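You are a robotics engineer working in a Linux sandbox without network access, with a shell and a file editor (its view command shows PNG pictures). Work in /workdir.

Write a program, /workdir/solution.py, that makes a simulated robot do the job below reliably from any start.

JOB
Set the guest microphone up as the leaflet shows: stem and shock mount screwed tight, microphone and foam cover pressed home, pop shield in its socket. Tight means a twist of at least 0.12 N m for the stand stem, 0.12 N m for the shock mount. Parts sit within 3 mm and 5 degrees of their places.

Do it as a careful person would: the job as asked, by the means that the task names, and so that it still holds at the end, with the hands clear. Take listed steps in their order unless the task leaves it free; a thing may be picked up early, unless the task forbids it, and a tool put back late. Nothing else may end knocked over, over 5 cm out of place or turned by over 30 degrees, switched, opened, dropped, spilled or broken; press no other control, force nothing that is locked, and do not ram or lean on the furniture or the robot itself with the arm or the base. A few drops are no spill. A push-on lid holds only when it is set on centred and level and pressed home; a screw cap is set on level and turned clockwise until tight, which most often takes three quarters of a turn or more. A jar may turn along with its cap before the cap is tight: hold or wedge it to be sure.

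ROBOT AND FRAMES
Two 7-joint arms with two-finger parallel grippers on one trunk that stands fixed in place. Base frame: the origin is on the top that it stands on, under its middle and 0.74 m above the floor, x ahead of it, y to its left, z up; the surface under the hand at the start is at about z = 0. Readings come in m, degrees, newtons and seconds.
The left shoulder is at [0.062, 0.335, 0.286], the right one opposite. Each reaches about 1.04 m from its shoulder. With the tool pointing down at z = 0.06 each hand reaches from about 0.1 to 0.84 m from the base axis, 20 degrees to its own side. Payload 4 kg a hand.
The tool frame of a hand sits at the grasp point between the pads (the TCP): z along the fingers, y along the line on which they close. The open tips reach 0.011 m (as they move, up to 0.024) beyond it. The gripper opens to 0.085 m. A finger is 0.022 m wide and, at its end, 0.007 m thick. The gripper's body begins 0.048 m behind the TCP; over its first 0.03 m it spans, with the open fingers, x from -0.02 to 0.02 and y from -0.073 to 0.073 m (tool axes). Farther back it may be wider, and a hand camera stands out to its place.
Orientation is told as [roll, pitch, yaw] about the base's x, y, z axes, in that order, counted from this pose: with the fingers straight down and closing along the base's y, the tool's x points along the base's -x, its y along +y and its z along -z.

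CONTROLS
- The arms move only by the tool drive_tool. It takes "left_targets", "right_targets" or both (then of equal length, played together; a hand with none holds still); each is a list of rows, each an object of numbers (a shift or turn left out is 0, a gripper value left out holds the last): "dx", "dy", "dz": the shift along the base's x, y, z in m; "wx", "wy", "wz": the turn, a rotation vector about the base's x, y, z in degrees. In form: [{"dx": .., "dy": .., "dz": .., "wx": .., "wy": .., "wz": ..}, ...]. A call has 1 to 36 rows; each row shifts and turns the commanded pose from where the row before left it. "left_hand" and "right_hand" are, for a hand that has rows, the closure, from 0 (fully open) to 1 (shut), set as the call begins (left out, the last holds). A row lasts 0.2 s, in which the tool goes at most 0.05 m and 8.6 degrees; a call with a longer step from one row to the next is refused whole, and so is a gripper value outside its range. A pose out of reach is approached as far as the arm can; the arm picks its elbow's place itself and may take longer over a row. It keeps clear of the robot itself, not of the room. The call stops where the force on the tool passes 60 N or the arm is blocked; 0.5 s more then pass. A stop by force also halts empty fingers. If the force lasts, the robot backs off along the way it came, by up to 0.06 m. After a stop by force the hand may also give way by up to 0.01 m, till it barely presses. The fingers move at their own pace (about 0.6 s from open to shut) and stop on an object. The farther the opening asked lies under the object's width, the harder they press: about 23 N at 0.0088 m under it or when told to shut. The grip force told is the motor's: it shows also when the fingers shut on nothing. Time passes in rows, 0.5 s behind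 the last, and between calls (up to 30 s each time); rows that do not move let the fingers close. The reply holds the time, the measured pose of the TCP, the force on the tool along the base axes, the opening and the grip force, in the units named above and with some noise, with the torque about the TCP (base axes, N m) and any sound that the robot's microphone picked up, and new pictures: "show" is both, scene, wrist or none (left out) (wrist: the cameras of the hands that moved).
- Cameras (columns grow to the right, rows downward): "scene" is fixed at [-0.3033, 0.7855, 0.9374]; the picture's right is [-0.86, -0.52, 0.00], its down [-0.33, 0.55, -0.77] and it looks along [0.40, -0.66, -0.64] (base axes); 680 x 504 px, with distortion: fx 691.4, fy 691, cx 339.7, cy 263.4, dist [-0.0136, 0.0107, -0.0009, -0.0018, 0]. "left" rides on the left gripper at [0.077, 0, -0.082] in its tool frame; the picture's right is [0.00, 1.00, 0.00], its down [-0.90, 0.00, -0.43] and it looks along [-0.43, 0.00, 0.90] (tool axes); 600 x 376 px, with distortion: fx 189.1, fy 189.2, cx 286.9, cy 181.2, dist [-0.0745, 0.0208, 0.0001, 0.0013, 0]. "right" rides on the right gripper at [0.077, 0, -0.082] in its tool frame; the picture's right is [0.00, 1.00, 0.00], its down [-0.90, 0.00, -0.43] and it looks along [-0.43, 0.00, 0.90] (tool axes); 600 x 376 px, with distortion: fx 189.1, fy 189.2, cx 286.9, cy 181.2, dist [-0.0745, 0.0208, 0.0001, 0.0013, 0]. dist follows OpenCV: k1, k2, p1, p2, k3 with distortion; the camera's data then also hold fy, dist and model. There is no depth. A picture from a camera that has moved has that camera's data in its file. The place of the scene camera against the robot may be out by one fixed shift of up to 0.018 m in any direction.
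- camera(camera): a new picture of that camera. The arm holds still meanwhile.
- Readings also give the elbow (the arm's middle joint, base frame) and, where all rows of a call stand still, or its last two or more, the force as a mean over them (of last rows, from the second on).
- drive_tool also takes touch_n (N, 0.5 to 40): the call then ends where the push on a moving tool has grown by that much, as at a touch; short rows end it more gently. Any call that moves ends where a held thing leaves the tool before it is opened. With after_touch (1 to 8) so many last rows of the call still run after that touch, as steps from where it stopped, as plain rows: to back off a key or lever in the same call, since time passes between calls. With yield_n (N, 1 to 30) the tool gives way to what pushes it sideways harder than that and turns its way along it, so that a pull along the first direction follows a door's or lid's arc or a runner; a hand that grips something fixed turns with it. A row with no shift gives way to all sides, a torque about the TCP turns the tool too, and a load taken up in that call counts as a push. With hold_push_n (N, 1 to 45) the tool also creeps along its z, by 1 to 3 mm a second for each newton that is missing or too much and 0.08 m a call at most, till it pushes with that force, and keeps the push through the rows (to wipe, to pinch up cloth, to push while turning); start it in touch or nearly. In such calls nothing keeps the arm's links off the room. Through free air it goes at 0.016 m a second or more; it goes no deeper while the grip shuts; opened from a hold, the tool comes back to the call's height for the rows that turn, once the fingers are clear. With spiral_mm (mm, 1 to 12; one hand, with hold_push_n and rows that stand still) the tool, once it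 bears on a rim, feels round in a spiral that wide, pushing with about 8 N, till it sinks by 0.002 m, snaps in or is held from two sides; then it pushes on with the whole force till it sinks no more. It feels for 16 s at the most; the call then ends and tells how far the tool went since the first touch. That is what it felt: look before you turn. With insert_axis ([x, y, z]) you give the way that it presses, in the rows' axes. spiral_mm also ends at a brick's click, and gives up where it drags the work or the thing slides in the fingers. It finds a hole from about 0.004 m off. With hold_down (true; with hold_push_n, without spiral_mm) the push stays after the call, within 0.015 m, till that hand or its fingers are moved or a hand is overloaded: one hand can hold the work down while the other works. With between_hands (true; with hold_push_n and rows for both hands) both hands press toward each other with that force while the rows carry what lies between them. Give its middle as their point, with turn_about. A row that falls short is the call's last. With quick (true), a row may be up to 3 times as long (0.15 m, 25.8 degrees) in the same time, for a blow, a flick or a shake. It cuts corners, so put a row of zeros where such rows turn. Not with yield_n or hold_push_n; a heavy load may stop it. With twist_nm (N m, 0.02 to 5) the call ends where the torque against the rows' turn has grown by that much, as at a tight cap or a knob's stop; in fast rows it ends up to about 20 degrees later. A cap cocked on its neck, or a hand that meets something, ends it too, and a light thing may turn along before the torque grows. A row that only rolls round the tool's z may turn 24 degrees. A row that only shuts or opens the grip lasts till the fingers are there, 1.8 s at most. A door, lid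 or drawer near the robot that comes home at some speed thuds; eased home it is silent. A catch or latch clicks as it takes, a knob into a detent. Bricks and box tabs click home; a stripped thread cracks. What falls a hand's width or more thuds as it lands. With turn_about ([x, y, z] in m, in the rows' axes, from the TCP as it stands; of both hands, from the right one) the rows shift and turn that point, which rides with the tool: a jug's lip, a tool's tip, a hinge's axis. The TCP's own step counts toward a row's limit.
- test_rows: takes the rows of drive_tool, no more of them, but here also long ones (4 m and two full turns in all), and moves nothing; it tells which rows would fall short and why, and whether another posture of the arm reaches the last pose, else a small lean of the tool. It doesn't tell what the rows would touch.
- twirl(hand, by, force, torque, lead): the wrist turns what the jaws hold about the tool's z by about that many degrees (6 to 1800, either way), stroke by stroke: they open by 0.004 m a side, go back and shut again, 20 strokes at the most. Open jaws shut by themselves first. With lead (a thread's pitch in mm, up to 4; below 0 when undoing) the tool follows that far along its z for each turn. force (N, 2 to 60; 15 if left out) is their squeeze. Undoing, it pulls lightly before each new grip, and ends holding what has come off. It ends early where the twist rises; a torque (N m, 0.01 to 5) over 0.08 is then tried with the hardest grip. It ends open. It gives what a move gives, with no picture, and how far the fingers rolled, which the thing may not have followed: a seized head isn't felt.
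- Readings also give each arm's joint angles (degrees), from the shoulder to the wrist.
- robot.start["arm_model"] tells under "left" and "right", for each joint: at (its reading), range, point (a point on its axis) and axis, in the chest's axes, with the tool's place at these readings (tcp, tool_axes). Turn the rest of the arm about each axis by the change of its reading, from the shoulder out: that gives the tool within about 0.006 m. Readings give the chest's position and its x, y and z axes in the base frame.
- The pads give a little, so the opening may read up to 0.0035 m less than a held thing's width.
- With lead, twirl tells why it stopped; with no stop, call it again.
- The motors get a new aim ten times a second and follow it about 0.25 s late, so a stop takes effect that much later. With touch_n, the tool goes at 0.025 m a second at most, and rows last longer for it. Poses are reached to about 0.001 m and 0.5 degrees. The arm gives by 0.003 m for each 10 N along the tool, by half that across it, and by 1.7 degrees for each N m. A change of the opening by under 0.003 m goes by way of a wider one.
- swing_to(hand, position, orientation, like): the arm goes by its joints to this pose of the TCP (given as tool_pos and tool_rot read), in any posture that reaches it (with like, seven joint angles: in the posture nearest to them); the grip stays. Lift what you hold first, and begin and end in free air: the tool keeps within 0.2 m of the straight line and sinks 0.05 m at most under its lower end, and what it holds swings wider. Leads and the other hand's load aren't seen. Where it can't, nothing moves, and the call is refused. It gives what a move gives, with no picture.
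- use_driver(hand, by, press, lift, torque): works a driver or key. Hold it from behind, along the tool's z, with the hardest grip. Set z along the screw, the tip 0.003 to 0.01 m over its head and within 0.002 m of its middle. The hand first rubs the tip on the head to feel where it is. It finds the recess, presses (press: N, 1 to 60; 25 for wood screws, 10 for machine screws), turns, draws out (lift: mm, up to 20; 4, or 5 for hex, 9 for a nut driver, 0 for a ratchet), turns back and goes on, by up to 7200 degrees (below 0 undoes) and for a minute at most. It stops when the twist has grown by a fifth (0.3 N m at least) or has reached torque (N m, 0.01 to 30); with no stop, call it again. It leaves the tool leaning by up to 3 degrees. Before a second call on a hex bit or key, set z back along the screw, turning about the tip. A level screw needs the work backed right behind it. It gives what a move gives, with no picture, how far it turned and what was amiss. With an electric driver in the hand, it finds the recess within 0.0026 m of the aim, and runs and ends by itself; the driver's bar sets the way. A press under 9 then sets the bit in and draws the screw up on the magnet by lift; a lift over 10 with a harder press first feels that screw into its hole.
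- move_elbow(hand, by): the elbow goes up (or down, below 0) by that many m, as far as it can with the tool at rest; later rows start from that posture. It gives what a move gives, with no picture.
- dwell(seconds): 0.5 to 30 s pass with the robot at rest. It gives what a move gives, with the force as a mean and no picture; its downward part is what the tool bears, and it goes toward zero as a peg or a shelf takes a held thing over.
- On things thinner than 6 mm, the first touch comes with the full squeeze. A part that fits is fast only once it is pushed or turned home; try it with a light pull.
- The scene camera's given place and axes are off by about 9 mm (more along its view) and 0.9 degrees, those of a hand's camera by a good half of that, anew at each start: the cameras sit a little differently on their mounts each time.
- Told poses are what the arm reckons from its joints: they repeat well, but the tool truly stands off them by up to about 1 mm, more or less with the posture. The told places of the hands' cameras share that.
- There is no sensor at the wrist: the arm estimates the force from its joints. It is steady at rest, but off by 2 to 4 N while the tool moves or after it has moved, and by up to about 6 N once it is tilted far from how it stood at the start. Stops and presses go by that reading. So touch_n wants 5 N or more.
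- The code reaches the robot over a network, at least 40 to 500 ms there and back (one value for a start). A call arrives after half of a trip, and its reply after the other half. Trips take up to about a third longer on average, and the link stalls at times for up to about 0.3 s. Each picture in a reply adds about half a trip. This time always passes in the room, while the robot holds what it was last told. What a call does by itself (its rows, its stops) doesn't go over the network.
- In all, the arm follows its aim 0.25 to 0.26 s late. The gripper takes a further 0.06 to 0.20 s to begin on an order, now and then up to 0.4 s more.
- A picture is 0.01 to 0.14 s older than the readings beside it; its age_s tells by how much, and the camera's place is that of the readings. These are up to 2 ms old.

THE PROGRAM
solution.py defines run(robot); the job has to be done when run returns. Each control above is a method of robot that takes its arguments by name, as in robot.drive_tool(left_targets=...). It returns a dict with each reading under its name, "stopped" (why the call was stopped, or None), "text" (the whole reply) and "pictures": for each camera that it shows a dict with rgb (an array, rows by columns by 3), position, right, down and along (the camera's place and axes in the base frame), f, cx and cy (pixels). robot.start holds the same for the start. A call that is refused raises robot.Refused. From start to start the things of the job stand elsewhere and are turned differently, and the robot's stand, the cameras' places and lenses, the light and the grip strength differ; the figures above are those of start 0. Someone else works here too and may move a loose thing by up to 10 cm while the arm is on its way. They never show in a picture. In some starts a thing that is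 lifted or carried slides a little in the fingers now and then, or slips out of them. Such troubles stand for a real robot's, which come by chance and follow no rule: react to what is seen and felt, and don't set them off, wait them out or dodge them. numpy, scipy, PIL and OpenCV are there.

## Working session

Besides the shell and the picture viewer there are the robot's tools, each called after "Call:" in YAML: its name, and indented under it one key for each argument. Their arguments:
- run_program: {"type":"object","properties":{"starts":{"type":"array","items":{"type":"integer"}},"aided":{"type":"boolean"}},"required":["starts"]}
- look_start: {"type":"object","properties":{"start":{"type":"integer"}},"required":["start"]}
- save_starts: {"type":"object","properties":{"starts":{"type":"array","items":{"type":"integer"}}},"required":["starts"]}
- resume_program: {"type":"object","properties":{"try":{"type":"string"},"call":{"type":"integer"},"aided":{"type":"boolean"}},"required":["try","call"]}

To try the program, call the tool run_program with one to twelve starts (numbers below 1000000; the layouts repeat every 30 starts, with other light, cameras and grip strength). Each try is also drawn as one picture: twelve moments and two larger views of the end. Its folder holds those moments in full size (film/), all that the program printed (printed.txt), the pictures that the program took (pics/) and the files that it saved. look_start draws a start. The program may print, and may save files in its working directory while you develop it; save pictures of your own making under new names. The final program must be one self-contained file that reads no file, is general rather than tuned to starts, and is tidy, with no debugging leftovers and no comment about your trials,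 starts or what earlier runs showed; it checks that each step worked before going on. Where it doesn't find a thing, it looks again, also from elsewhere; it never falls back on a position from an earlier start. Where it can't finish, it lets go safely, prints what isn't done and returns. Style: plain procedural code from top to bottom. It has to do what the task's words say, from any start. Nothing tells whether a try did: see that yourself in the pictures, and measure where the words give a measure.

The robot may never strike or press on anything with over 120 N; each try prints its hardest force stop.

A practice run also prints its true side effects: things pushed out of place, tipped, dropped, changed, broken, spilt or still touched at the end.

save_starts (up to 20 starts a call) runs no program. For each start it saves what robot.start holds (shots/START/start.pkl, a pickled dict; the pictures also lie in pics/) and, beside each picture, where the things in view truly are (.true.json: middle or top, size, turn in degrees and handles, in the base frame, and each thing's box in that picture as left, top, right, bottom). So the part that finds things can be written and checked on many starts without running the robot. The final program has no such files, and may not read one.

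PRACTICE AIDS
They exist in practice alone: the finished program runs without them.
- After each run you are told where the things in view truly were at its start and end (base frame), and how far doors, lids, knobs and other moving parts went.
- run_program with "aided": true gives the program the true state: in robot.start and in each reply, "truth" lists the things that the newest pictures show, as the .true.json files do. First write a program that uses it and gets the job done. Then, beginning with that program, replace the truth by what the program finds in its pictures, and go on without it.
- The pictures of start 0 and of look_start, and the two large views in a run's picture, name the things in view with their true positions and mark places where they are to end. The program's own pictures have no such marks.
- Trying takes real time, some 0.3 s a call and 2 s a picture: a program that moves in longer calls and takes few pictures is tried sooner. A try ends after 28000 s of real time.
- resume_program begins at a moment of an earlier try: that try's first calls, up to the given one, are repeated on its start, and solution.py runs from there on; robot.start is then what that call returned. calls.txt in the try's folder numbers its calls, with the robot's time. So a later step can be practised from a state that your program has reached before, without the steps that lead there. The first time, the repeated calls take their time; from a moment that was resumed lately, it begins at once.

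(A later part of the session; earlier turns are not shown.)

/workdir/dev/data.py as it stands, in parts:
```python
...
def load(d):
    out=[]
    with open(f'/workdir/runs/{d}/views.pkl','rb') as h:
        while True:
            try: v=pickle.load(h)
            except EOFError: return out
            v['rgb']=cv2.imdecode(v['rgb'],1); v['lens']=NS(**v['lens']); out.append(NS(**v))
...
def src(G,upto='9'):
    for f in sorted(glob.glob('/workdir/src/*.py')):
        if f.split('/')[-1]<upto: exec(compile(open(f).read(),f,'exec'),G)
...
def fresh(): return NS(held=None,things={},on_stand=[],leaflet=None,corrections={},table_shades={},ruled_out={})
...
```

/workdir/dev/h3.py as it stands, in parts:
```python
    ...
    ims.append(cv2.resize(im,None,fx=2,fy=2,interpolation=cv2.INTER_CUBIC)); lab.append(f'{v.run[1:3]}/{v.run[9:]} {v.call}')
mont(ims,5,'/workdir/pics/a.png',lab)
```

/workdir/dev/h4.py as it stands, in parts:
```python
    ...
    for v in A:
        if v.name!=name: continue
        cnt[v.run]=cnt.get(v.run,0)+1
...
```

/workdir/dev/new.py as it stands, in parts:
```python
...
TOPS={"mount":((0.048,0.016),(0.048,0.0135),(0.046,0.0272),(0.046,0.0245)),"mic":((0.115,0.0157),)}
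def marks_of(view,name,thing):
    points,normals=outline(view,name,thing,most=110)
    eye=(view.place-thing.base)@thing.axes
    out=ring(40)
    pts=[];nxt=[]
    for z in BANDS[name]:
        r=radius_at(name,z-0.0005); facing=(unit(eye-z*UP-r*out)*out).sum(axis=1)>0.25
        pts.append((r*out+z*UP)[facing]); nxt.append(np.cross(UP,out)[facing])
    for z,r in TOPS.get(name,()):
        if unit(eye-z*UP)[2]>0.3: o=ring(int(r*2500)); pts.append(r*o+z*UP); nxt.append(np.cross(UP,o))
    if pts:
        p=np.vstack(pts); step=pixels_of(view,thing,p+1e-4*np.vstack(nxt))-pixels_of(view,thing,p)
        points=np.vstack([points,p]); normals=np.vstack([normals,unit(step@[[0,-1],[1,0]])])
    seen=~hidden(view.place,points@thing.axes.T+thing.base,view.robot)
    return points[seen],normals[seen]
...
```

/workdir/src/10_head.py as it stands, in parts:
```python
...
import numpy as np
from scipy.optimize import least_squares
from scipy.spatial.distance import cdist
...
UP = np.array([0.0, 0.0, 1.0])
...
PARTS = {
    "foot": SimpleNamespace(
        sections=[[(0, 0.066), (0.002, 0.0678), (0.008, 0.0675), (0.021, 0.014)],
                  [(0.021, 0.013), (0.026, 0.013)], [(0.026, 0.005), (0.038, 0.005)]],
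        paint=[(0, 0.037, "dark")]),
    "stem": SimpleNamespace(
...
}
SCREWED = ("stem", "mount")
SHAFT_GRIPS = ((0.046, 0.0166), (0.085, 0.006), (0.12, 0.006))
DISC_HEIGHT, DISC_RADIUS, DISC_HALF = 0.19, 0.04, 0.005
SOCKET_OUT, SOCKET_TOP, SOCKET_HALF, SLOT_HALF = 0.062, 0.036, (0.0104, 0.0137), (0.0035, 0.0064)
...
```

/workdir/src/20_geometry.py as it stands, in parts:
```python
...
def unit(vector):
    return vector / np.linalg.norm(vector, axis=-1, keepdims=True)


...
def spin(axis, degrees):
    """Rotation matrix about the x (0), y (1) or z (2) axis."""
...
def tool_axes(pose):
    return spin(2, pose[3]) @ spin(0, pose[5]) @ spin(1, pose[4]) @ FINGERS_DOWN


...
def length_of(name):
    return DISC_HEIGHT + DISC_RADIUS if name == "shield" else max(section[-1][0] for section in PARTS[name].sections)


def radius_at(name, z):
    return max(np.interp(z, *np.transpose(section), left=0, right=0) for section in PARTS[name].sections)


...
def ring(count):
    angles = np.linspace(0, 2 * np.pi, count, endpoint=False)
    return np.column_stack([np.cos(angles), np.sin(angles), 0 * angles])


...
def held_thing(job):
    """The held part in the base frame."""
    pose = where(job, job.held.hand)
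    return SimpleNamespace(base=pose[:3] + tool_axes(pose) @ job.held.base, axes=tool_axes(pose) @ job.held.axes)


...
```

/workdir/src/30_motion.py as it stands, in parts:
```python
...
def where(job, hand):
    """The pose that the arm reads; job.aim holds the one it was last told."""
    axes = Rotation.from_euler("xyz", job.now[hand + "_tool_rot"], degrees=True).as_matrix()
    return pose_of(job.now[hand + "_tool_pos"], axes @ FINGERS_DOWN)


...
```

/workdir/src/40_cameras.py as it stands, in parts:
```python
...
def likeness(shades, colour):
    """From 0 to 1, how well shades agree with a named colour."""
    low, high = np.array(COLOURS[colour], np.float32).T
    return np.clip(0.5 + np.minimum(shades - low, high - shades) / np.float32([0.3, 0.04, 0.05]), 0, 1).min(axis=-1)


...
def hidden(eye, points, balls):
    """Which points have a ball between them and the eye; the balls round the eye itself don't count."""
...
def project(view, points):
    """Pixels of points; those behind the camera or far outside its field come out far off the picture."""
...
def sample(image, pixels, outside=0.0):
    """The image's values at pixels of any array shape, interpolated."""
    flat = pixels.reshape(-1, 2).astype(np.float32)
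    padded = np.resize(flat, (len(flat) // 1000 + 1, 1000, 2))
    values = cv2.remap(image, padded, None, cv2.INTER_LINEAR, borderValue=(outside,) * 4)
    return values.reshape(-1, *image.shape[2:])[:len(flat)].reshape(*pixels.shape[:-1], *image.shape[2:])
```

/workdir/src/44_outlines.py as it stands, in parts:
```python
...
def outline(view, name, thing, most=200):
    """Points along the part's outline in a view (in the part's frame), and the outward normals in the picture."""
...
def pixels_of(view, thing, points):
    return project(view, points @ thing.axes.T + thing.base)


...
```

```bash
cd /workdir/dev; (timeout 550 python h4.py mic shield > /tmp/n1.txt 2>&1 &  timeout 550 python h4.py foam stem > /tmp/n2.txt 2>&1; wait); cat /tmp/n1.txt /tmp/n2.txt; cat /tmp/o.txt; cat h2.py; cat trace.py
```

```text
mic none 44 mean [ 0.3 -0.1 -0.2] p50 [0.6 0.7 0.4 0.3] p90 [1.4 1.3 0.8 0.5] max [3.1 1.7 1.8 0.8] fail 0 0.2s
mic slid 44 mean [ 0.3 -0.1 -0.3] p50 [0.7 0.5 0.4 0.3] p90 [1.5 1.4 0.9 0.6] max [2.6 1.7 4.8 2.8] fail 0 0.2s
mic touch 44 mean [ 0.3 -0.1 -0.2] p50 [0.6 0.7 0.3 0.3] p90 [1.4 1.5 0.7 0.5] max [2.1 1.7 3.  0.8] fail 0 0.2s
mic swung 44 mean [ 0.5 -0.1 -0.2] p50 [0.8 0.7 0.4 0.6] p90 [1.9 1.3 1.6 3.6] max [2.8 1.7 7.4 5.2] fail 0 0.2s
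shield none 40 mean [-8.6 -0.1  0.6] p50 [4.2 0.5 5.1 1.3] p90 [32.4  1.  16.1  9.3] max [56.6  2.  22.4 15.8] fail 0 0.5s
shield slid 40 mean [-4.1 -0.2 -1. ] p50 [2.9 0.7 1.2 0.7] p90 [40.2  1.2 14.8 11.1] max [61.9  2.  25.  15.8] fail 0 0.5s
shield touch 40 mean [-3.3 -0.2 -0.5] p50 [2.6 0.8 0.5 0.8] p90 [19.8  1.8  1.2  4.3] max [60.1  2.   7.3 15.2] fail 0 0.5s
shield swung 40 mean [-11.   -0.    0.7] p50 [13.   0.4  7.   4.2] p90 [35.4  1.  15.8 10.6] max [74.8  2.  34.6 20.7] fail 0 0.5s
foam none 40 mean [-0.2 -0.3 -0.1] p50 [0.3 0.5 0.6 0.3] p90 [1.6 1.3 1.  0.3] max [2.  1.7 2.6 4.1] fail 0 0.2s
foam slid 40 mean [-0.2 -0.3 -0.1] p50 [0.3 0.5 0.4 0. ] p90 [1.6 1.3 0.9 0.3] max [2.4 1.7 2.5 4.1] fail 0 0.2s
foam touch 40 mean [-0.2 -0.3 -0.1] p50 [0.3 0.5 0.4 0. ] p90 [1.6 1.4 0.8 0.3] max [2.  1.7 1.8 0.6] fail 0 0.2s
foam swung 40 mean [-0.4 -0.3 -0.2] p50 [0.7 0.5 0.5 2.3] p90 [2.6 1.3 1.2 6.2] max [3.  1.7 2.6 9.2] fail 0 0.2s
stem none 52 mean [-0.9  0.   0.2] p50 [0.8 0.5 1.  0.1] p90 [1.7 1.5 2.6 0.5] max [ 7.5  1.8 19.2  0.8] fail 0 0.3s
stem slid 52 mean [-1.   0.   0.6] p50 [0.8 0.5 0.9 0. ] p90 [1.5 1.5 2.6 0.5] max [16.1  1.9 24.1 11.6] fail 0 0.3s
stem touch 52 mean [-0.4  0.   0.5] p50 [0.6 0.5 0.5 0.3] p90 [1.5 1.5 1.3 0.5] max [6.5 2.  2.1 6.6] fail 0 0.3s
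stem swung 52 mean [-1.1  0.   0.4] p50 [0.9 0.5 1.1 0.4] p90 [2.5 1.7 3.1 1.9] max [10.6  2.  21.1  7.9] fail 0 0.3s
stem none 52 mean [-0.4  0.1  0.8] p50 [0.9 0.6 0.8 0.6] p90 [2.3 1.6 2.3 2.5] max [ 6.7  3.6  8.3 11.9] fail 0 0.1s
stem slid 52 mean [ 0.3 -0.  -2. ] p50 [2.4 0.6 4.8 2.9] p90 [10.   1.6 18.1 12.3] max [29.3  2.4 27.6 26. ] fail 5 0.1s
stem touch 52 mean [ 0.2 -0.  -0.2] p50 [0.8 0.5 1.3 0.8] p90 [2.6 1.6 3.4 3.2] max [6.2 3.6 8.9 9.9] fail 1 0.1s
stem swung 52 mean [0.3 0.  0.2] p50 [1.5 0.6 1.4 3. ] p90 [6.5 1.6 4.3 9. ] max [20.1  4.2  7.6 19.1] fail 0 0.1s
mount none 42 mean [ 0.8  0.1 -0.9] p50 [0.8 0.7 1.  0.8] p90 [1.9 1.7 1.5 1.4] max [2.6 3.2 1.8 5.1] fail 0 0.1s
mount slid 42 mean [ 1.4  0.1 -1.1] p50 [1.4 0.6 1.4 1. ] p90 [5.1 1.7 7.7 4.9] max [11.8  2.2 15.9 11.3] fail 0 0.1s
mount touch 42 mean [ 0.9  0.1 -1. ] p50 [0.8 0.6 0.9 0.9] p90 [1.9 1.7 1.5 2.2] max [2.6 3.2 1.8 5.1] fail 0 0.1s
mount swung 42 mean [ 1.1  0.2 -0.6] p50 [1.  0.6 1.1 0.9] p90 [4.7 1.6 1.8 5.8] max [6.9 3.2 5.6 8.9] fail 0 0.1s
mic none 44 mean [ 0.2 -0.2 -0.2] p50 [0.6 0.4 0.5 0.6] p90 [1.3 1.  0.9 0.9] max [2.2 1.9 2.1 1. ] fail 0 0.1s
mic slid 44 mean [ 1.4 -0.1 -4.4] p50 [1.1 0.4 1.4 0.9] p90 [ 3.9  1.  12.   5.2] max [ 8.   1.9 48.1 12.4] fail 0 0.1s
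mic touch 44 mean [ 0.1 -0.1  0.2] p50 [0.6 0.4 0.5 0.6] p90 [1.7 1.  1.8 0.9] max [ 8.1  1.9 18.1  4.2] fail 0 0.1s
mic swung 44 mean [-0.2 -0.1 -0. ] p50 [0.8 0.5 0.7 0.7] p90 [8.3 1.4 3.4 7.7] max [14.7  1.9 11.2 10.4] fail 0 0.1s
foam none 40 mean [-0.5 -0.3 -0.2] p50 [0.6 0.5 0.5 1.4] p90 [1.7 1.3 0.9 2.8] max [2.  1.6 2.5 3.7] fail 0 0.1s
foam slid 40 mean [-0.1 -0.3 -0.8] p50 [0.7 0.5 0.6 1.6] p90 [1.8 1.3 3.7 4. ] max [ 5.4  1.8 13.2 11.6] fail 0 0.1s
foam touch 40 mean [-0.5 -0.3 -0.2] p50 [0.6 0.5 0.5 1.4] p90 [1.7 1.3 0.9 2.8] max [2.  1.6 2.5 3.7] fail 0 0.1s
foam swung 40 mean [-0.4 -0.3 -0.1] p50 [0.6 0.5 0.5 1.6] p90 [1.7 1.3 0.8 2.9] max [2.1 1.6 1.4 3.8] fail 0 0.1s
shield none 40 mean [-0.6 -0.3  0.4] p50 [1.6 0.6 0.5 0.5] p90 [3.6 1.5 1.1 0.9] max [22.9  1.9  1.5  6.3] fail 0 0.2s
shield slid 40 mean [ 1.5 -0.3  0.1] p50 [2.1 0.8 0.9 0.6] p90 [16.4  1.7  5.   5.4] max [19.9  3.1 17.   6.7] fail 0 0.2s
shield touch 40 mean [-1.2 -0.4  0.5] p50 [1.6 0.7 0.5 0.4] p90 [3.4 1.5 1.2 0.9] max [4.3 2.6 4.2 1.1] fail 0 0.2s
shield swung 40 mean [-2.1 -0.3 -1. ] p50 [18.   0.7  1.2  5.3] p90 [38.2  1.7  3.9 11.3] max [45.9  2.3 13.3 12.3] fail 0 0.2s
# collect in-hand views with the true in-hand pose
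from data import *
G={}; src(G); g=NS(**G); out=[]
for d in sorted(glob.glob('/workdir/runs/02[1-9]_*')+glob.glob('/workdir/runs/03*')):
    d=d.split('/')[-1]
    try: V=load(d)
    except FileNotFoundError: continue
    first=None
    for v in V:
        if not v.held or v.hand!=v.held['hand']: first=None; continue
        n=v.held['name']; t=v.truth[FULL[n]]; R=g.tool_axes(v.tool)
        if first is None: first=dict(v.held)
        ax=R@first['axes']; est=np.degrees(np.arccos(np.clip(ax[2,2],-1,1)))
        if abs(est-t['tilt'])>2.5 or g.gap(t['centre'],v.tool)>0.1: continue
        v.true=NS(base=(np.array(t['centre'])-v.tool[:3])@R-first['axes'][:,2]*g.length_of(n)/2,axes=first['axes']); v.first=first; v.run=d; v.name=n
        v.rgb=cv2.imencode('.png',v.rgb)[1]; del v.truth; out.append(v)
pickle.dump(out,open('held.pkl','wb'))
from collections import Counter; print(Counter(v.name for v in out))
# ---- dev trace
_take=take_view
def _plain(t): return dict(base=np.array(t.base),axes=np.array(t.axes))
def take_view(job,hand):
    v=_take(job,hand); d=dict(vars(v)); d['lens']=dict(vars(v.lens)); d['rgb']=cv2.imencode('.png',v.rgb)[1]; d['call']=job.robot.n
    d['truth']=json.loads(json.dumps(TRUTH)); d['held']=dict(vars(job.held)) if job.held else None
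    d={k:x for k,x in d.items() if k in ('hand','rgb','lens','tool','told_place','told_axes','robot','call','truth','held')}; d['opening']=opening_of(job,hand)
    d['things']={n:_plain(t) for n,t in job.things.items()}; d['on_stand']=list(job.on_stand); d['corrections']=dict(job.corrections); d['shades']=dict(job.table_shades)
    d['leaflet']=_plain(job.leaflet) if job.leaflet else None; d['tag']=STACK[-1] if STACK else ''
    with open('views.pkl','ab') as f: pickle.dump(d,f)
    return v
STACK=[]
def _true(n):
    t=TRUTH.get(FULL[n]); return f" TRUE {t['centre']} y{t['yaw']} t{t['tilt']} z{t['foot_top_z'][0]}".replace(', ',',') if t else ''
def _show(n,t):
    if t is None: return 'None'
    m=middle_of(n,t)+(0.0025*t.axes[:,0] if n=='foot' else 0); tilt=np.degrees(np.arccos(np.clip(t.axes[2,2],-1,1)))
    return f"mid{np.round(m,4).tolist()} z{t.base[2]:.4f} y{bearing(t.axes[:,0] if tilt<30 else t.axes[:,2]):.1f} t{tilt:.1f} q{getattr(t,'quality',-1):.2f}".replace(', ',',')+_true(n)
def _held(job):
    h=job.held
    return f"held {h.name} base{np.round(h.base,4).tolist()} axis{np.round(h.axes[:,2],3).tolist()} ".replace(', ',',')+_show(h.name,held_thing(job)) if h else 'empty'
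def _wrap(fn,after=None,enter=True):
    f=globals()[fn]
    def g(*a,**k):
        names=[x for x in a if isinstance(x,str)]
        if enter: log('>'*(len(STACK)+1),fn,*names)
        STACK.append(fn); t0=_time.process_time()
        try: r=f(*a,**k)
        except (Setback,Slip) as e:
            if not getattr(e,'told',0): log('!! SETBACK in',fn,*names,':',e); e.told=1
            raise
        finally: STACK.pop()
        if after: log('  =',fn,*names,after(r,*a),f'cpu{_time.process_time()-t0:.1f}')
        return r
    globals()[fn]=g
def _stock(r,job):
    pickle.dump({k:v for k,v in vars(job).items() if k not in('robot','now')},open('stock.pkl','wb'))
    return ''.join('\n      '+n+' '+_show(n,t) for n,t in job.things.items())
_wrap('take_stock',_stock); _wrap('calibrate',lambda r,job,hand,g:np.round(job.corrections[hand],4).tolist())
_wrap('fit_camera',lambda r,*a:(np.round(r[0],4).tolist(),round(r[1],2)),False)
_wrap('recognise',lambda r,job,v,n,near:_show(n,r),False)
_wrap('stand_in',lambda r,job,v:f"{r} "+_show('foot',job.things['foot']),False)
_wrap('fit_held',lambda r,job,v:f"{r} "+_held(job),False)
_wrap('guess_place',lambda r,job,v,n:_show(n,job.things.get(n)),False)
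_wrap('seen_height',lambda r,job,h,n:f"{r:.4f} seat {PARTS[n].seat}"+_true(n),False)
_wrap('take',lambda r,job,n,v:_held(job)); _wrap('line_up',lambda r,job:_show(job.held.name,r[0])+f' turn {r[1]}')
for _n in 'survey locate hand_over install fetch set_down feel_in press_home screw_tight hover_over grip_again regain_footing clear_away'.split(): _wrap(_n)
_wrap('travel',None,False); _wrap('find_stand',None,False)
```

```bash
cd /workdir/dev; cat > h5.py <<'E'
from data import *
import os
G={}; src(G); g=NS(**G)
exec(open('new.py').read(),G)
A=pickle.load(open('held.pkl','rb')); name=sys.argv[1]; idx=[int(x) for x in sys.argv[2:]]
V=[v for v in A if v.name==name]; ims=[]
for k in idx:
    v=V[k]; v.rgb=cv2.imdecode(v.rgb,1); job=fresh(); job.corrections=v.corrections; job.table_shades=v.shades; G['develop'](job,v); G['where']=lambda job,hand:v.tool
    job.held=NS(**v.first); th=G['held_thing'](job)
    im=cv2.resize(v.rgb[:,:,::-1],None,fx=2.5,fy=2.5,interpolation=cv2.INTER_CUBIC)
    p,n=G['marks_of'](v,name,th)
    for q in G['pixels_of'](v,th,p): cv2.circle(im,(int((q[0]+.5)*2.5),int((q[1]+.5)*2.5)),1,(0,255,0),-1)
    cv2.putText(im,f"{v.run} {v.call} {v.tag}",(420,120),0,0.6,(0,0,255),2)
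    ims.append(im[90:700,400:1050]); print(k,v.run,v.call,np.round(v.first['base'],4),np.round(v.tool,2))
cv2.imwrite('/workdir/pics/a.png',np.vstack([np.hstack(ims[i:i+3]) for i in range(0,len(ims),3)]))
E
python h5.py shield 0 1 8 9 20 21
```

```text
0 021_start0 326 [0.0493 0.     0.195 ] [ 3.2000e-01 -4.3000e-01  2.6000e-01  1.7757e+02 -1.4900e+01 -1.0000e-01]
1 022_start1 397 [-0.0015 -0.      0.2096] [ 0.2  -0.16  0.27 88.4   0.8   0.3 ]
8 022_start3 312 [-0.0004 -0.      0.2091] [ 3.1000e-01 -8.0000e-02  2.6000e-01 -1.5321e+02  1.0000e+00  4.0000e-01]
9 022_start5 327 [ 0.0014 -0.      0.2092] [ 3.300e-01  1.000e-01  2.700e-01 -1.002e+02 -5.000e-01  4.000e-01]
20 024_start14 506 [ 0.    -0.     0.209] [ 2.300e-01 -1.400e-01  2.700e-01  1.476e+02  0.000e+00  1.000e-01]
21 024_start14 509 [ 0.    -0.     0.209] [  0.29  -0.17   0.26 147.8    0.5    0.3 ]
```

View /workdir/pics/a.png

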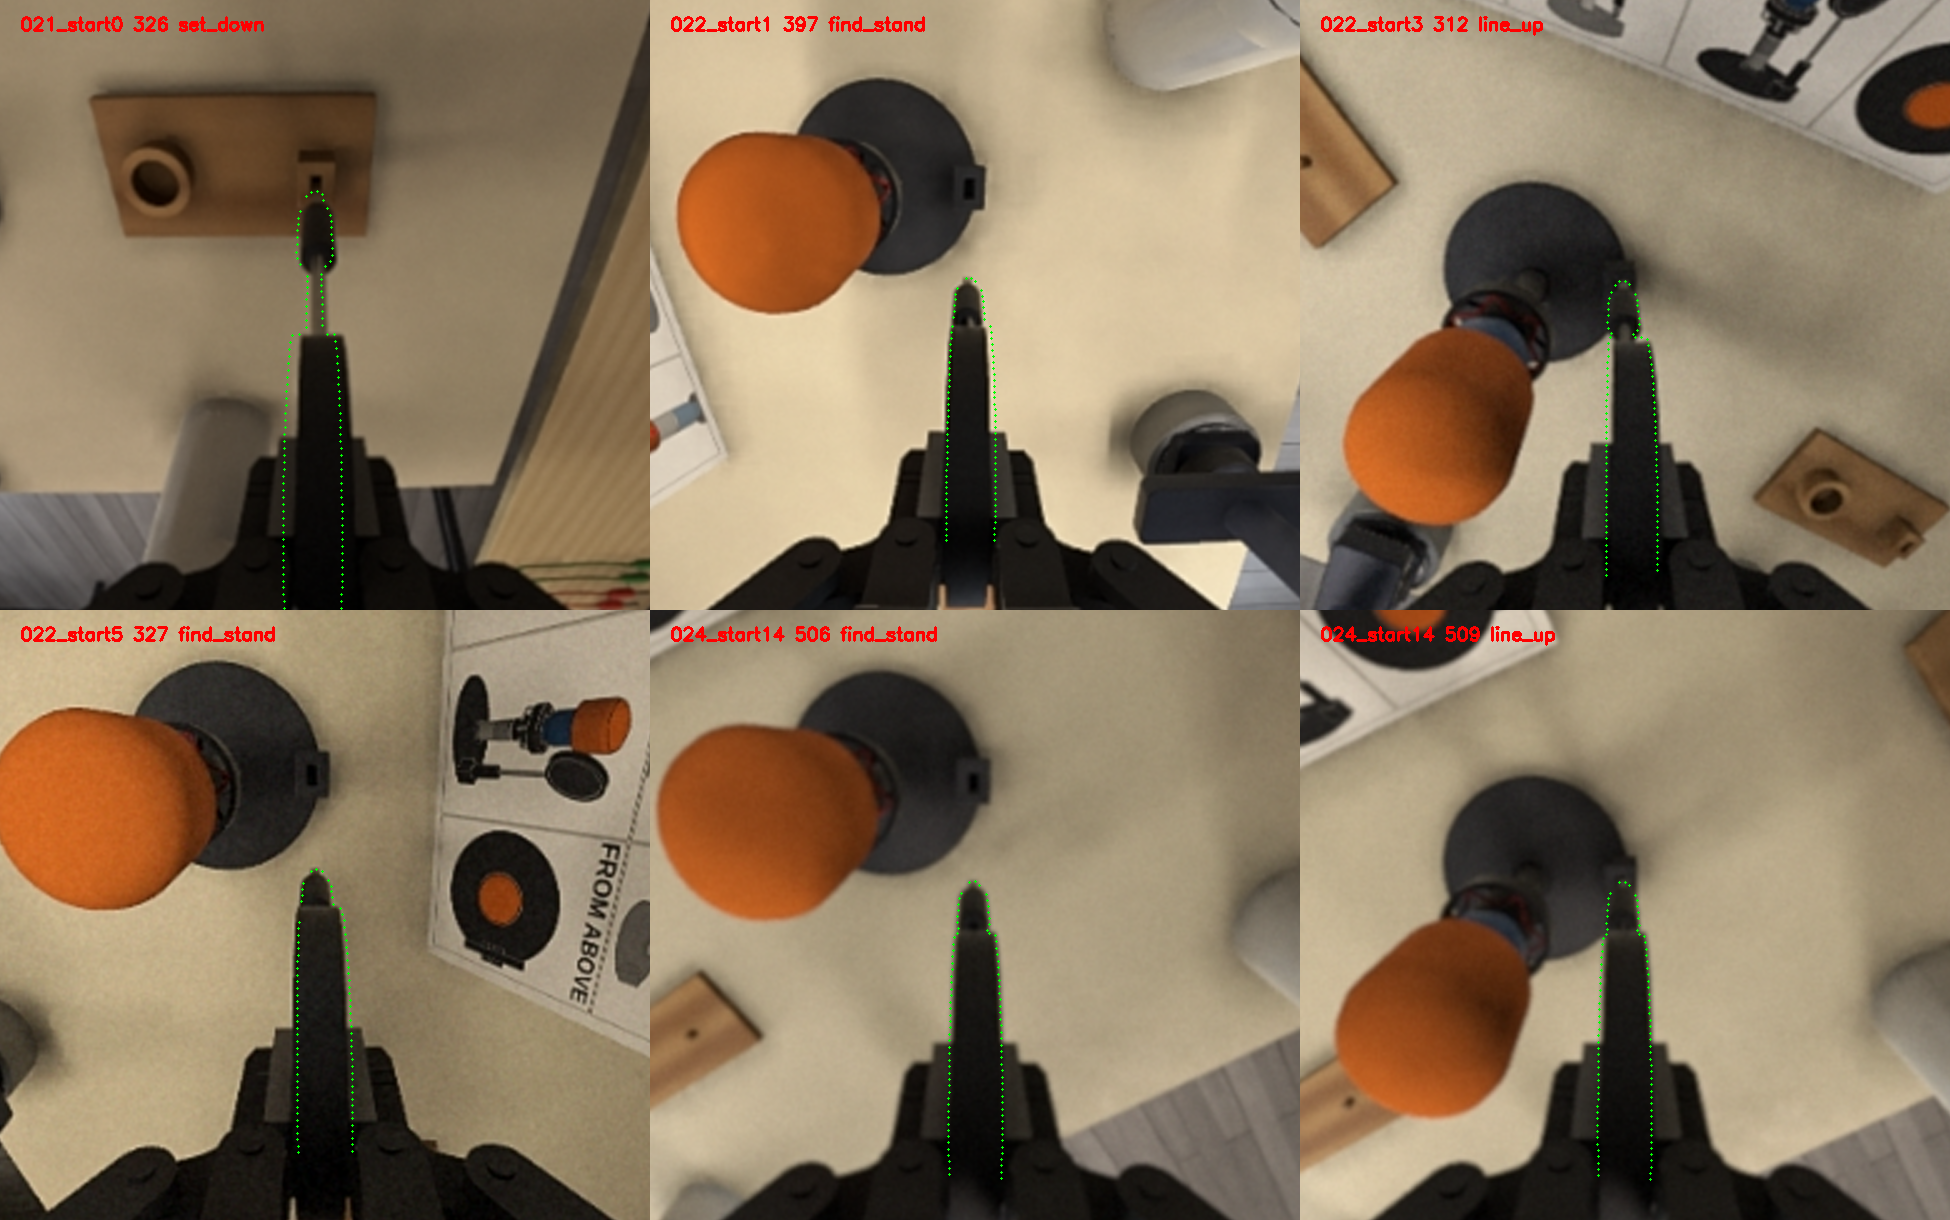

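```bash
cd /workdir/dev; cat > new.py <<'E'
import os
from scipy.ndimage import uniform_filter1d
G0=float(os.environ.get('G0',12)); PW=float(os.environ.get('PW',0.006)); W0=float(os.environ.get('W0',0.3)); CW=float(os.environ.get('CW',0.5))
BANDS={"stem":(0.03,0.054,0.06),"mic":(0.074,),"mount":(),"foam":(),"shield":()}
TOPS={"mount":((0.048,0.016),(0.048,0.0135),(0.046,0.0272),(0.046,0.0245)),"mic":((0.115,0.0157),)}
def marks_of(view,name,thing):
    points,normals=outline(view,name,thing,most=110 if name!='shield' else 400)
    rim=np.ones(len(points),bool)
    if name=='shield':
        keep=(points[:,2]<0.15)|(np.abs(normals[:,1])>0.5); points,normals,rim=points[keep],normals[keep],rim[keep]
    eye=(view.place-thing.base)@thing.axes
    out=ring(40)
    pts=[];nxt=[]
    for z in BANDS[name]:
        r=radius_at(name,z-0.0005); facing=(unit(eye-z*UP-r*out)*out).sum(axis=1)>0.25
        pts.append((r*out+z*UP)[facing]); nxt.append(np.cross(UP,out)[facing])
    for z,r in TOPS.get(name,()):
        if unit(eye-z*UP)[2]>0.3: o=ring(int(r*2500)); pts.append(r*o+z*UP); nxt.append(np.cross(UP,o))
    if pts:
        p=np.vstack(pts); step=pixels_of(view,thing,p+1e-4*np.vstack(nxt))-pixels_of(view,thing,p)
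        points=np.vstack([points,p]); normals=np.vstack([normals,unit(step@[[0,-1],[1,0]])])
    seen=~hidden(view.place,points@thing.axes.T+thing.base,view.robot)
    return points[seen],normals[seen]
def fit_held(job,view,slide=0.008):
    held,expected,pose=job.held,held_thing(job),where(job,job.held.hand); frame=tool_axes(pose)
    gx,gy=(cv2.Sobel(view.smooth,cv2.CV_32F,*d,ksize=3)/4 for d in((1,0),(0,1)))
    own=np.max([likeness(view.shade,c) for _,_,c in PARTS[held.name].paint],axis=0)
    def swung(angle):
        turn=frame@spin(1,angle)@frame.T
        return SimpleNamespace(base=pose[:3]+turn@(expected.base-pose[:3]),axes=turn@expected.axes)
    def best(angles,slides,marks=None):
        res=[]
        for angle in angles:
            thing=swung(angle); points,normals=marks or marks_of(view,held.name,thing)
            if len(points)<5: continue
            px=project(view,points@thing.axes.T+thing.base+(slides@frame.T)[:,None])
            d=sample(gx,px)*normals[:,:1].astype(np.float32)+sample(gy,px)*normals[:,1:].astype(np.float32)
            d=np.linalg.norm(uniform_filter1d(d,3,axis=1),axis=2)
            w=W0+normals[:,1]**2 if held.name=='shield' else np.ones(len(points))
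            s=d/(d+G0)
            if held.name=='shield':
                painted=(points[:,2]>0.15)|((points[:,2]>0.025)&(points[:,2]<0.064))
                s=s*np.where(painted,1-CW+CW*sample(own,px-2*normals),1)
            sup=s@w/w.sum()
            score=sup-PW*(3 if held.name=='shield' else 1)*(np.log1p((slides/[0.002,0.001,slide])**2).sum(axis=1)+np.log1p(angle**2))
            k=score.argmax(); res.append((score[k],sup[k],angle,slides[k]))
        return max(res,key=lambda r:r[0])
    grid=lambda *a:np.stack(np.meshgrid(*a),-1).reshape(-1,3)
    step=0.6 if held.name=='shield' else 2.5
    _,_,angle,s=best(np.arange(-15,15.1,step),grid(np.arange(-6,7)*0.0012,[0],np.arange(-16,17)*0.0012 if slide>0.002 else [0]))
    marks=marks_of(view,held.name,swung(angle))
    for k in (1,0.35):
        f=np.arange(-3,4)
        _,sup,angle,s=best(angle+f*step/3*k,s+grid(f*0.0005*k,f*0.0005*k,f*0.0006*k),marks)
    fit=swung(angle); fit.base=fit.base+frame@s
    held.base,held.axes=(fit.base-pose[:3])@frame,frame.T@fit.axes
    held.sup=sup
    return sup>0.25
E
sed -i 's/if v.name!=name: continue/if v.name!=name or v.tag==os.environ.get("SKIP"): continue/' h4.py
(SKIP=line_up V=none python h4.py shield > /tmp/n1.txt 2>&1 & SKIP=find_stand python h4.py shield > /tmp/n2.txt 2>&1; wait); cat /tmp/n1.txt /tmp/n2.txt
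```

```text
   021_start0 326 sl15 [0. 0. 0.] [-4.9  1.5  1.3] 1.1 True
   022_start1 397 sl1 [0. 0. 0.] [-3.4 -0.3 -1. ] 0.7 True
   022_start8 278 sl0 [0. 0. 0.] [-3.2 -1.2  0.8] 0.0 True
   022_start9 416 sl1 [0. 0. 0.] [-3.6 -1.2  0.8] 0.9 True
shield none 21 mean [-1.9 -0.2  0.6] p50 [1.9 0.5 0.8 0.3] p90 [3.4 1.2 1.8 0.7] max [4.9 1.5 2.  1.1] fail 0 0.3s
shield slid 21 mean [-1.7 -0.2  0.5] p50 [1.7 0.3 0.8 0.1] p90 [3.  1.5 1.8 0.6] max [4.2 2.  2.8 1.1] fail 0 0.3s
shield touch 21 mean [-1.8 -0.2  0.3] p50 [1.6 0.3 0.3 0.4] p90 [3.4 1.2 1.1 0.7] max [4.8 1.5 1.5 1.1] fail 0 0.3s
shield swung 21 mean [-5.  -0.2  0.6] p50 [3.5 0.3 0.8 0.8] p90 [5.4 1.  1.8 1.7] max [31.8  1.7  2.3  8.9] fail 0 0.3s
shield none 21 mean [-7.8 -0.2 -0. ] p50 [1.8 0.5 0.7 0.3] p90 [27.3  1.2  1.6  7.6] max [37.8  1.5  2.8 10.8] fail 0 0.3s
shield slid 21 mean [-10.   -0.1  -0. ] p50 [1.5 0.5 1.  0.6] p90 [32.4  1.3  2.4  9.4] max [42.5  1.9  4.4 12.4] fail 0 0.3s
shield touch 21 mean [-7.1 -0.2 -0.3] p50 [1.5 0.5 0.5 0.4] p90 [23.8  1.3  1.7  6.6] max [42.1  1.5  4.5 12.4] fail 0 0.3s
shield swung 21 mean [-15.5  -0.1  -1. ] p50 [18.6  0.3  0.9  5.1] p90 [33.2  1.   2.8  9.4] max [39.   1.7 23.2 10.8] fail 0 0.3s
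```

```bash
cd /workdir/dev; cat > h6.py <<'E'
from data import *
G={}; src(G); g=NS(**G)
exec(open('new.py').read(),G)
A=pickle.load(open('held.pkl','rb'))
V=[v for v in A if v.name=='shield' and v.tag!='line_up'][:18]; ims=[]
for v in V:
    v.rgb=cv2.imdecode(v.rgb,1); job=fresh(); job.corrections=v.corrections; job.table_shades=v.shades; G['develop'](job,v); G['where']=lambda job,hand:v.tool
    job.held=NS(**v.first); th=G['held_thing'](job)
    c=G['pixels_of'](v,th,np.array([[0,0,0.035]]))[0].round().astype(int)
    S=9; x0,y0=c[0]-14,c[1]-16
    im=cv2.resize(np.clip(v.rgb[y0:y0+36,x0:x0+28,::-1]*1.3,0,255).astype(np.uint8),None,fx=S,fy=S,interpolation=cv2.INTER_CUBIC)
    p,n=G['marks_of'](v,'shield',th)
    for q in G['pixels_of'](v,th,p): cv2.circle(im,(int((q[0]+.5-x0)*S),int((q[1]+.5-y0)*S)),2,(0,255,0),-1)
    ims.append(im)
cv2.imwrite('/workdir/pics/a.png',np.vstack([np.hstack(ims[i:i+6]) for i in range(0,len(ims),6)]))
E
python h6.py
```

```text
(no output)
```

View /workdir/pics/a.png

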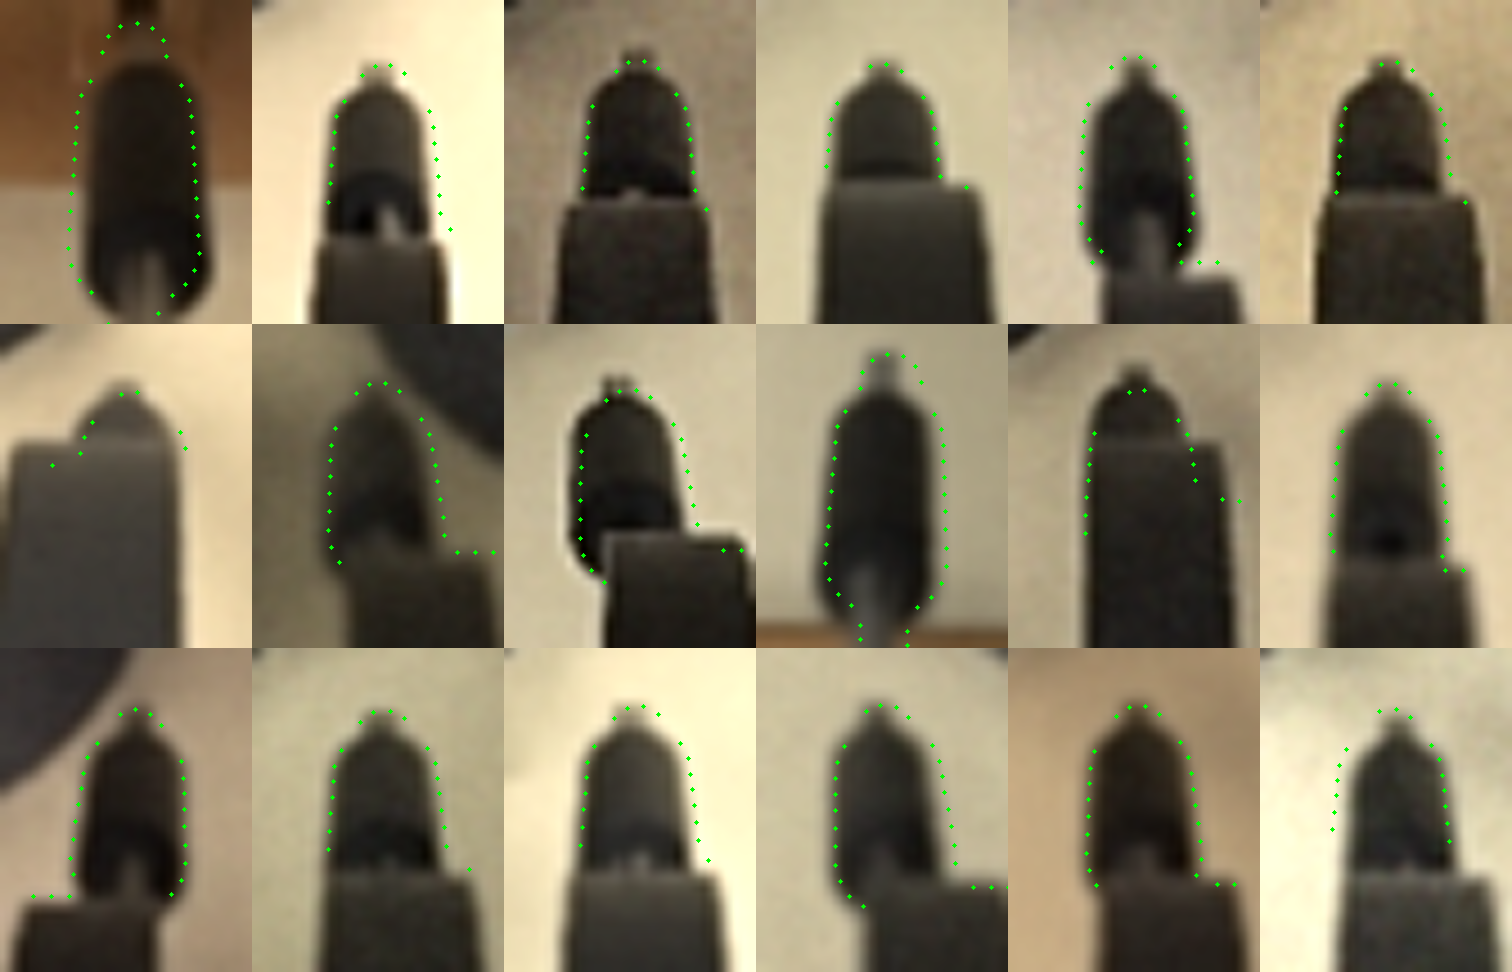

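```bash
cd /workdir; cp -r src /tmp/src_before_ctx6; python - <<'E'
import re
p='src/10_head.py'; s=open(p).read()
s=s.replace('''SCREWED = ("stem", "mount")''','''SCREWED = ("stem", "mount")
LINES = {"stem": [(0.03, 0.0115), (0.054, 0.0115)], "mic": [(0.074, 0.0188), (0.115, 0.0157)], "foam": [],
         "mount": [(0.046, 0.0245), (0.046, 0.0272), (0.048, 0.0135), (0.048, 0.016)], "shield": [(0.024, 0.0083)]}''')
s=s.replace("from scipy.optimize","from scipy.ndimage import uniform_filter1d\nfrom scipy.optimize")
open(p,'w').write(s)
p='src/46_finding.py'; s=open(p).read()
s=s[:s.index('def fit_held')]+'''def marks_of(view, name, thing):
    """Visible points of a part's outline and of the lines round it, with their normals in the picture and weights."""
    points, normals = outline(view, name, thing, most=400 if name == "shield" else 110)
    if name == "shield":
        telling = (points[:, 2] > 0.025) & ((points[:, 2] < 0.15) | (np.abs(normals[:, 1]) > 0.5))
        points, normals = points[telling], normals[telling]
    for z, radius in LINES[name]:
        outward = ring(max(int(radius * 2500), 20))
        line = radius * outward + z * UP
        sight = unit((view.place - thing.base) @ thing.axes - line)
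        shows = sight[:, 2] > 0.3 if z > length_of(name) - 0.003 else (sight * outward).sum(axis=1) > 0.1
        step = pixels_of(view, thing, line + 1e-4 * np.cross(UP, outward)) - pixels_of(view, thing, line)
        points, normals = np.vstack([points, line[shows]]), np.vstack([normals, unit(step[shows, ::-1] * [1, -1])])
    seen = ~hidden(view.place, points @ thing.axes.T + thing.base, view.robot)
    weights = 0.3 + normals[:, 1] ** 2 if name == "shield" else np.ones(len(points))
    return points[seen], normals[seen].astype(np.float32), weights[seen] / max(weights[seen].sum(), 8)


def fit_held(job, view, felt=False):
    """Measures in the hand's own view how its part has slid and swung between the pads.

    Where the part's depth in the fingers has just been felt, that is kept.
    """
    held, slim = job.held, job.held.name == "shield"
    frame = tool_axes(view.tool)
    slopes = [cv2.Sobel(view.smooth, cv2.CV_32F, *way) / 4 for way in ((1, 0), (0, 1))]
    along = held.axes[:, 2]

    def swung(angle):
        return SimpleNamespace(base=view.tool[:3] + frame @ spin(1, angle) @ held.base, axes=frame @ spin(1, angle) @ held.axes)

    def best_slide(angle, slides, marks=None):
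        thing = swung(angle)
        points, normals, weights = marks or marks_of(view, held.name, thing)
        pixels = project(view, points @ thing.axes.T + thing.base + (slides @ frame.T)[:, None])
        across = sample(slopes[0], pixels) * normals[:, :1] + sample(slopes[1], pixels) * normals[:, 1:]
        strength = np.linalg.norm(uniform_filter1d(across, 3, axis=1), axis=2)
        surprise = np.log1p((slides / [0.002, 0.001, 0.008]) ** 2).sum(axis=1) + np.log1p(angle**2)
        if felt:
            surprise += ((slides @ along) / 0.0007) ** 2
        scores = strength / (strength + 12) @ weights - (0.018 if slim else 0.006) * surprise
        return scores.max(), angle, slides[scores.argmax()]

    def lattice(*spans):
        return 0.0012 * np.array(list(itertools.product(*spans)))

    step, fine = 0.6 if slim else 2.5, np.linspace(-1, 1, 7)
    slides = lattice(range(-6, 7), [0], range(-16, 17))
    fits = [best_slide(k * step, slides) for k in (range(-25, 26) if slim else range(-14, 15))]
    _, angle, slide = max(fits, key=lambda fit: fit[0])
    marks = marks_of(view, held.name, swung(angle))
    for scale in (1.3, 0.45):
        fits = [best_slide(angle + k * step, slide + scale * lattice(fine, fine, fine), marks) for k in scale * fine]
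        _, angle, slide = max(fits, key=lambda fit: fit[0])
    held.base, held.axes = spin(1, angle) @ held.base + slide, spin(1, angle) @ held.axes
'''
open(p,'w').write(s)
E
cd dev; mv new.py new_old.py; sed -i "s/ok=G\['fit_held'\](job,v,\*\*.*/G['fit_held'](job,v,felt=kind=='touch'); ok=True/" h4.py
(SKIP=line_up V=none python h4.py shield mic foam > /tmp/n1.txt 2>&1 & V=slid python h4.py stem mount > /tmp/n2.txt 2>&1; wait); cat /tmp/n1.txt /tmp/n2.txt
```

```text
shield none 21 mean [-0.5 -0.1 -0. ] p50 [0.9 0.3 0.2 0.1] p90 [1.7 0.9 0.9 0.2] max [1.9 1.7 1.6 0.3] fail 0 0.3s
shield slid 21 mean [-0.5 -0.1 -0.3] p50 [0.8 0.3 0.6 0.1] p90 [1.6 1.  2.  0.6] max [2.4 1.6 2.8 0.6] fail 0 0.3s
shield touch 21 mean [-0.6 -0.1  0.1] p50 [0.8 0.3 0.2 0.2] p90 [1.9 0.7 0.5 0.3] max [2.6 1.6 1.7 0.6] fail 0 0.3s
shield swung 21 mean [-0.6 -0.1 -0.2] p50 [1.  0.3 0.4 0.2] p90 [1.8 0.7 1.  0.6] max [2.3 1.6 1.9 0.6] fail 0 0.3s
mic none 24 mean [ 0.2 -0.1 -0.2] p50 [0.5 0.7 0.5 0.4] p90 [1.4 1.4 0.8 0.6] max [2.2 1.7 1.4 0.7] fail 0 0.5s
mic slid 24 mean [ 0.1 -0.1 -0.1] p50 [0.4 0.7 0.4 0.4] p90 [1.2 1.4 1.  0.6] max [2.8 1.7 1.1 0.8] fail 0 0.5s
mic touch 24 mean [ 0.2 -0.1 -0.2] p50 [0.6 0.7 0.3 0.4] p90 [1.4 1.3 0.6 0.4] max [2.  1.7 1.  0.7] fail 0 0.5s
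mic swung 24 mean [ 0.3 -0.1 -0.2] p50 [0.7 0.6 0.5 0.5] p90 [1.5 1.4 1.6 1.6] max [2.6 1.6 3.4 4.7] fail 0 0.5s
foam none 20 mean [-0.2 -0.4  0. ] p50 [0.2 0.5 0.5 0. ] p90 [1.6 1.2 0.9 0.4] max [1.9 1.7 1.2 0.4] fail 0 0.3s
foam slid 20 mean [-0.2 -0.4  0. ] p50 [0.3 0.5 0.6 0. ] p90 [1.7 1.2 1.  0.4] max [1.8 1.7 1.3 0.6] fail 0 0.3s
foam touch 20 mean [-0.1 -0.3 -0. ] p50 [0.2 0.5 0.3 0.3] p90 [1.7 1.2 0.6 0.4] max [2.4 1.7 0.8 1. ] fail 0 0.3s
foam swung 20 mean [-0.2 -0.3  0.1] p50 [0.6 0.5 0.5 1.8] p90 [2.2 1.2 0.9 7.9] max [ 3.5  1.6  1.2 10.3] fail 0 0.3s
   022_start1 107 sl14 [ -1.2   0.  -16.9] [ 9.7 -0.2 -8.4] 8.5 True
   024_start13 141 sl4 [0.8 0.  3.6] [-5.4  1.7  6.4] 0.0 True
   024_start18 112 sl0 [-0.1  0.   2.3] [-1.6 -0.7  3.1] 0.0 True
   024_start22 102 sl0 [ -0.9   0.  -14.7] [-0.9 -0.3  4. ] 0.0 True
   024_start22 108 sl6 [-6.2  0.   3.3] [-1.3 -0.2  3.7] 0.0 True
   024_start22 111 sl6 [-1.   0.   3.9] [-43.4  -0.5  -0.3] 35.7 True
stem none 52 mean [-2.5  0.   0.1] p50 [0.8 0.5 0.9 0. ] p90 [2.2 1.6 2.4 0.7] max [44.6  1.9 26.4 36.1] fail 0 0.4s
stem slid 52 mean [-1.3  0.1  0.9] p50 [0.9 0.5 0.9 0. ] p90 [1.8 1.4 2.4 0.4] max [43.4  2.1  8.4 35.7] fail 0 0.4s
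stem touch 52 mean [-0.1  0.   0.2] p50 [0.8 0.5 0.4 0.4] p90 [1.6 1.6 0.7 1. ] max [ 5.8  1.9  3.7 12.5] fail 0 0.4s
stem swung 52 mean [-2.1  0.  -0.1] p50 [0.9 0.3 1.2 0.6] p90 [2.5 1.5 3.8 4.9] max [26.8  1.9 26.2 28.1] fail 0 0.4s
   022_start6 202 sl15 [ -1.8   0.  -12.6] [ 3.7 -1.4 -2.1] 3.6 True
   022_start6 205 sl14 [  0.6   0.  -12. ] [-6.1 -1.4  2.6] 0.4 True
   022_start9 212 sl31 [-0.8  0.  -2.4] [ 3.5 -0.2 -1.8] 4.0 True
mount none 42 mean [ 0.7  0.1 -1.1] p50 [0.7 0.5 1.  0. ] p90 [1.9 1.6 2.1 0.7] max [6.7 1.9 4.4 7.9] fail 0 0.9s
mount slid 42 mean [ 0.5  0.1 -0.9] p50 [0.9 0.5 1.1 0. ] p90 [2.  1.4 1.8 1. ] max [6.1 1.9 2.6 4. ] fail 0 0.9s
mount touch 42 mean [ 0.2  0.1 -0.5] p50 [0.6 0.5 0.5 0.3] p90 [1.6 1.4 0.9 0.7] max [4.1 1.9 3.1 6.9] fail 0 0.9s
mount swung 42 mean [ 0.8  0.1 -1.3] p50 [0.9 0.5 1.1 0.5] p90 [2.7 1.6 1.9 3.8] max [14.   1.9 14.7 32.5] fail 0 0.9s
```

```bash
cd /workdir/dev; cat > h5.py <<'E'
from data import *
import os
G={}; src(G); g=NS(**G); np.set_printoptions(precision=1,suppress=True,linewidth=200)
A=pickle.load(open('held.pkl','rb')); name=sys.argv[1]; ims=[]; cnt={}
for v in A:
    if v.name!=name: continue
    cnt[v.run]=cnt.get(v.run,0)+1
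    if cnt[v.run]>4: continue
    v.rgb=cv2.imdecode(v.rgb,1); job=fresh(); job.corrections=v.corrections; job.table_shades=v.shades; G['develop'](job,v); G['where']=lambda job,hand:v.tool
    ref=v.first['base'] if np.abs(v.first['base']-v.true.base).max()<0.0025 else v.true.base*[1,0,1]
    job.held=NS(**{**v.first,'base':ref}); a=G['held_thing'](job); G['fit_held'](job,v); b=G['held_thing'](job)
    e=(job.held.base-ref)*1000
    if np.abs(e).max()<2.8 and len(ims)>0: continue
    im=cv2.resize(v.rgb[:,:,::-1],None,fx=4,fy=4,interpolation=cv2.INTER_CUBIC)
    for th,c in((a,(0,255,0)),(b,(0,0,255))):
        for q in G['pixels_of'](v,th,G['marks_of'](v,name,th)[0]): cv2.circle(im,(int((q[0]+.5)*4),int((q[1]+.5)*4)),1,c,-1)
    im=im[560:1160,940:1380].copy(); cv2.putText(im,f"{v.run} {v.call} {e}",(5,20),0,0.55,(0,0,255),2); ims.append(im)
ims=ims[:8]; ims+=[0*ims[0]]*(-len(ims)%4)
cv2.imwrite('/workdir/pics/a.png',np.vstack([np.hstack(ims[i:i+4]) for i in range(0,len(ims),4)]))
E
python h5.py stem
```

```text
(no output)
```

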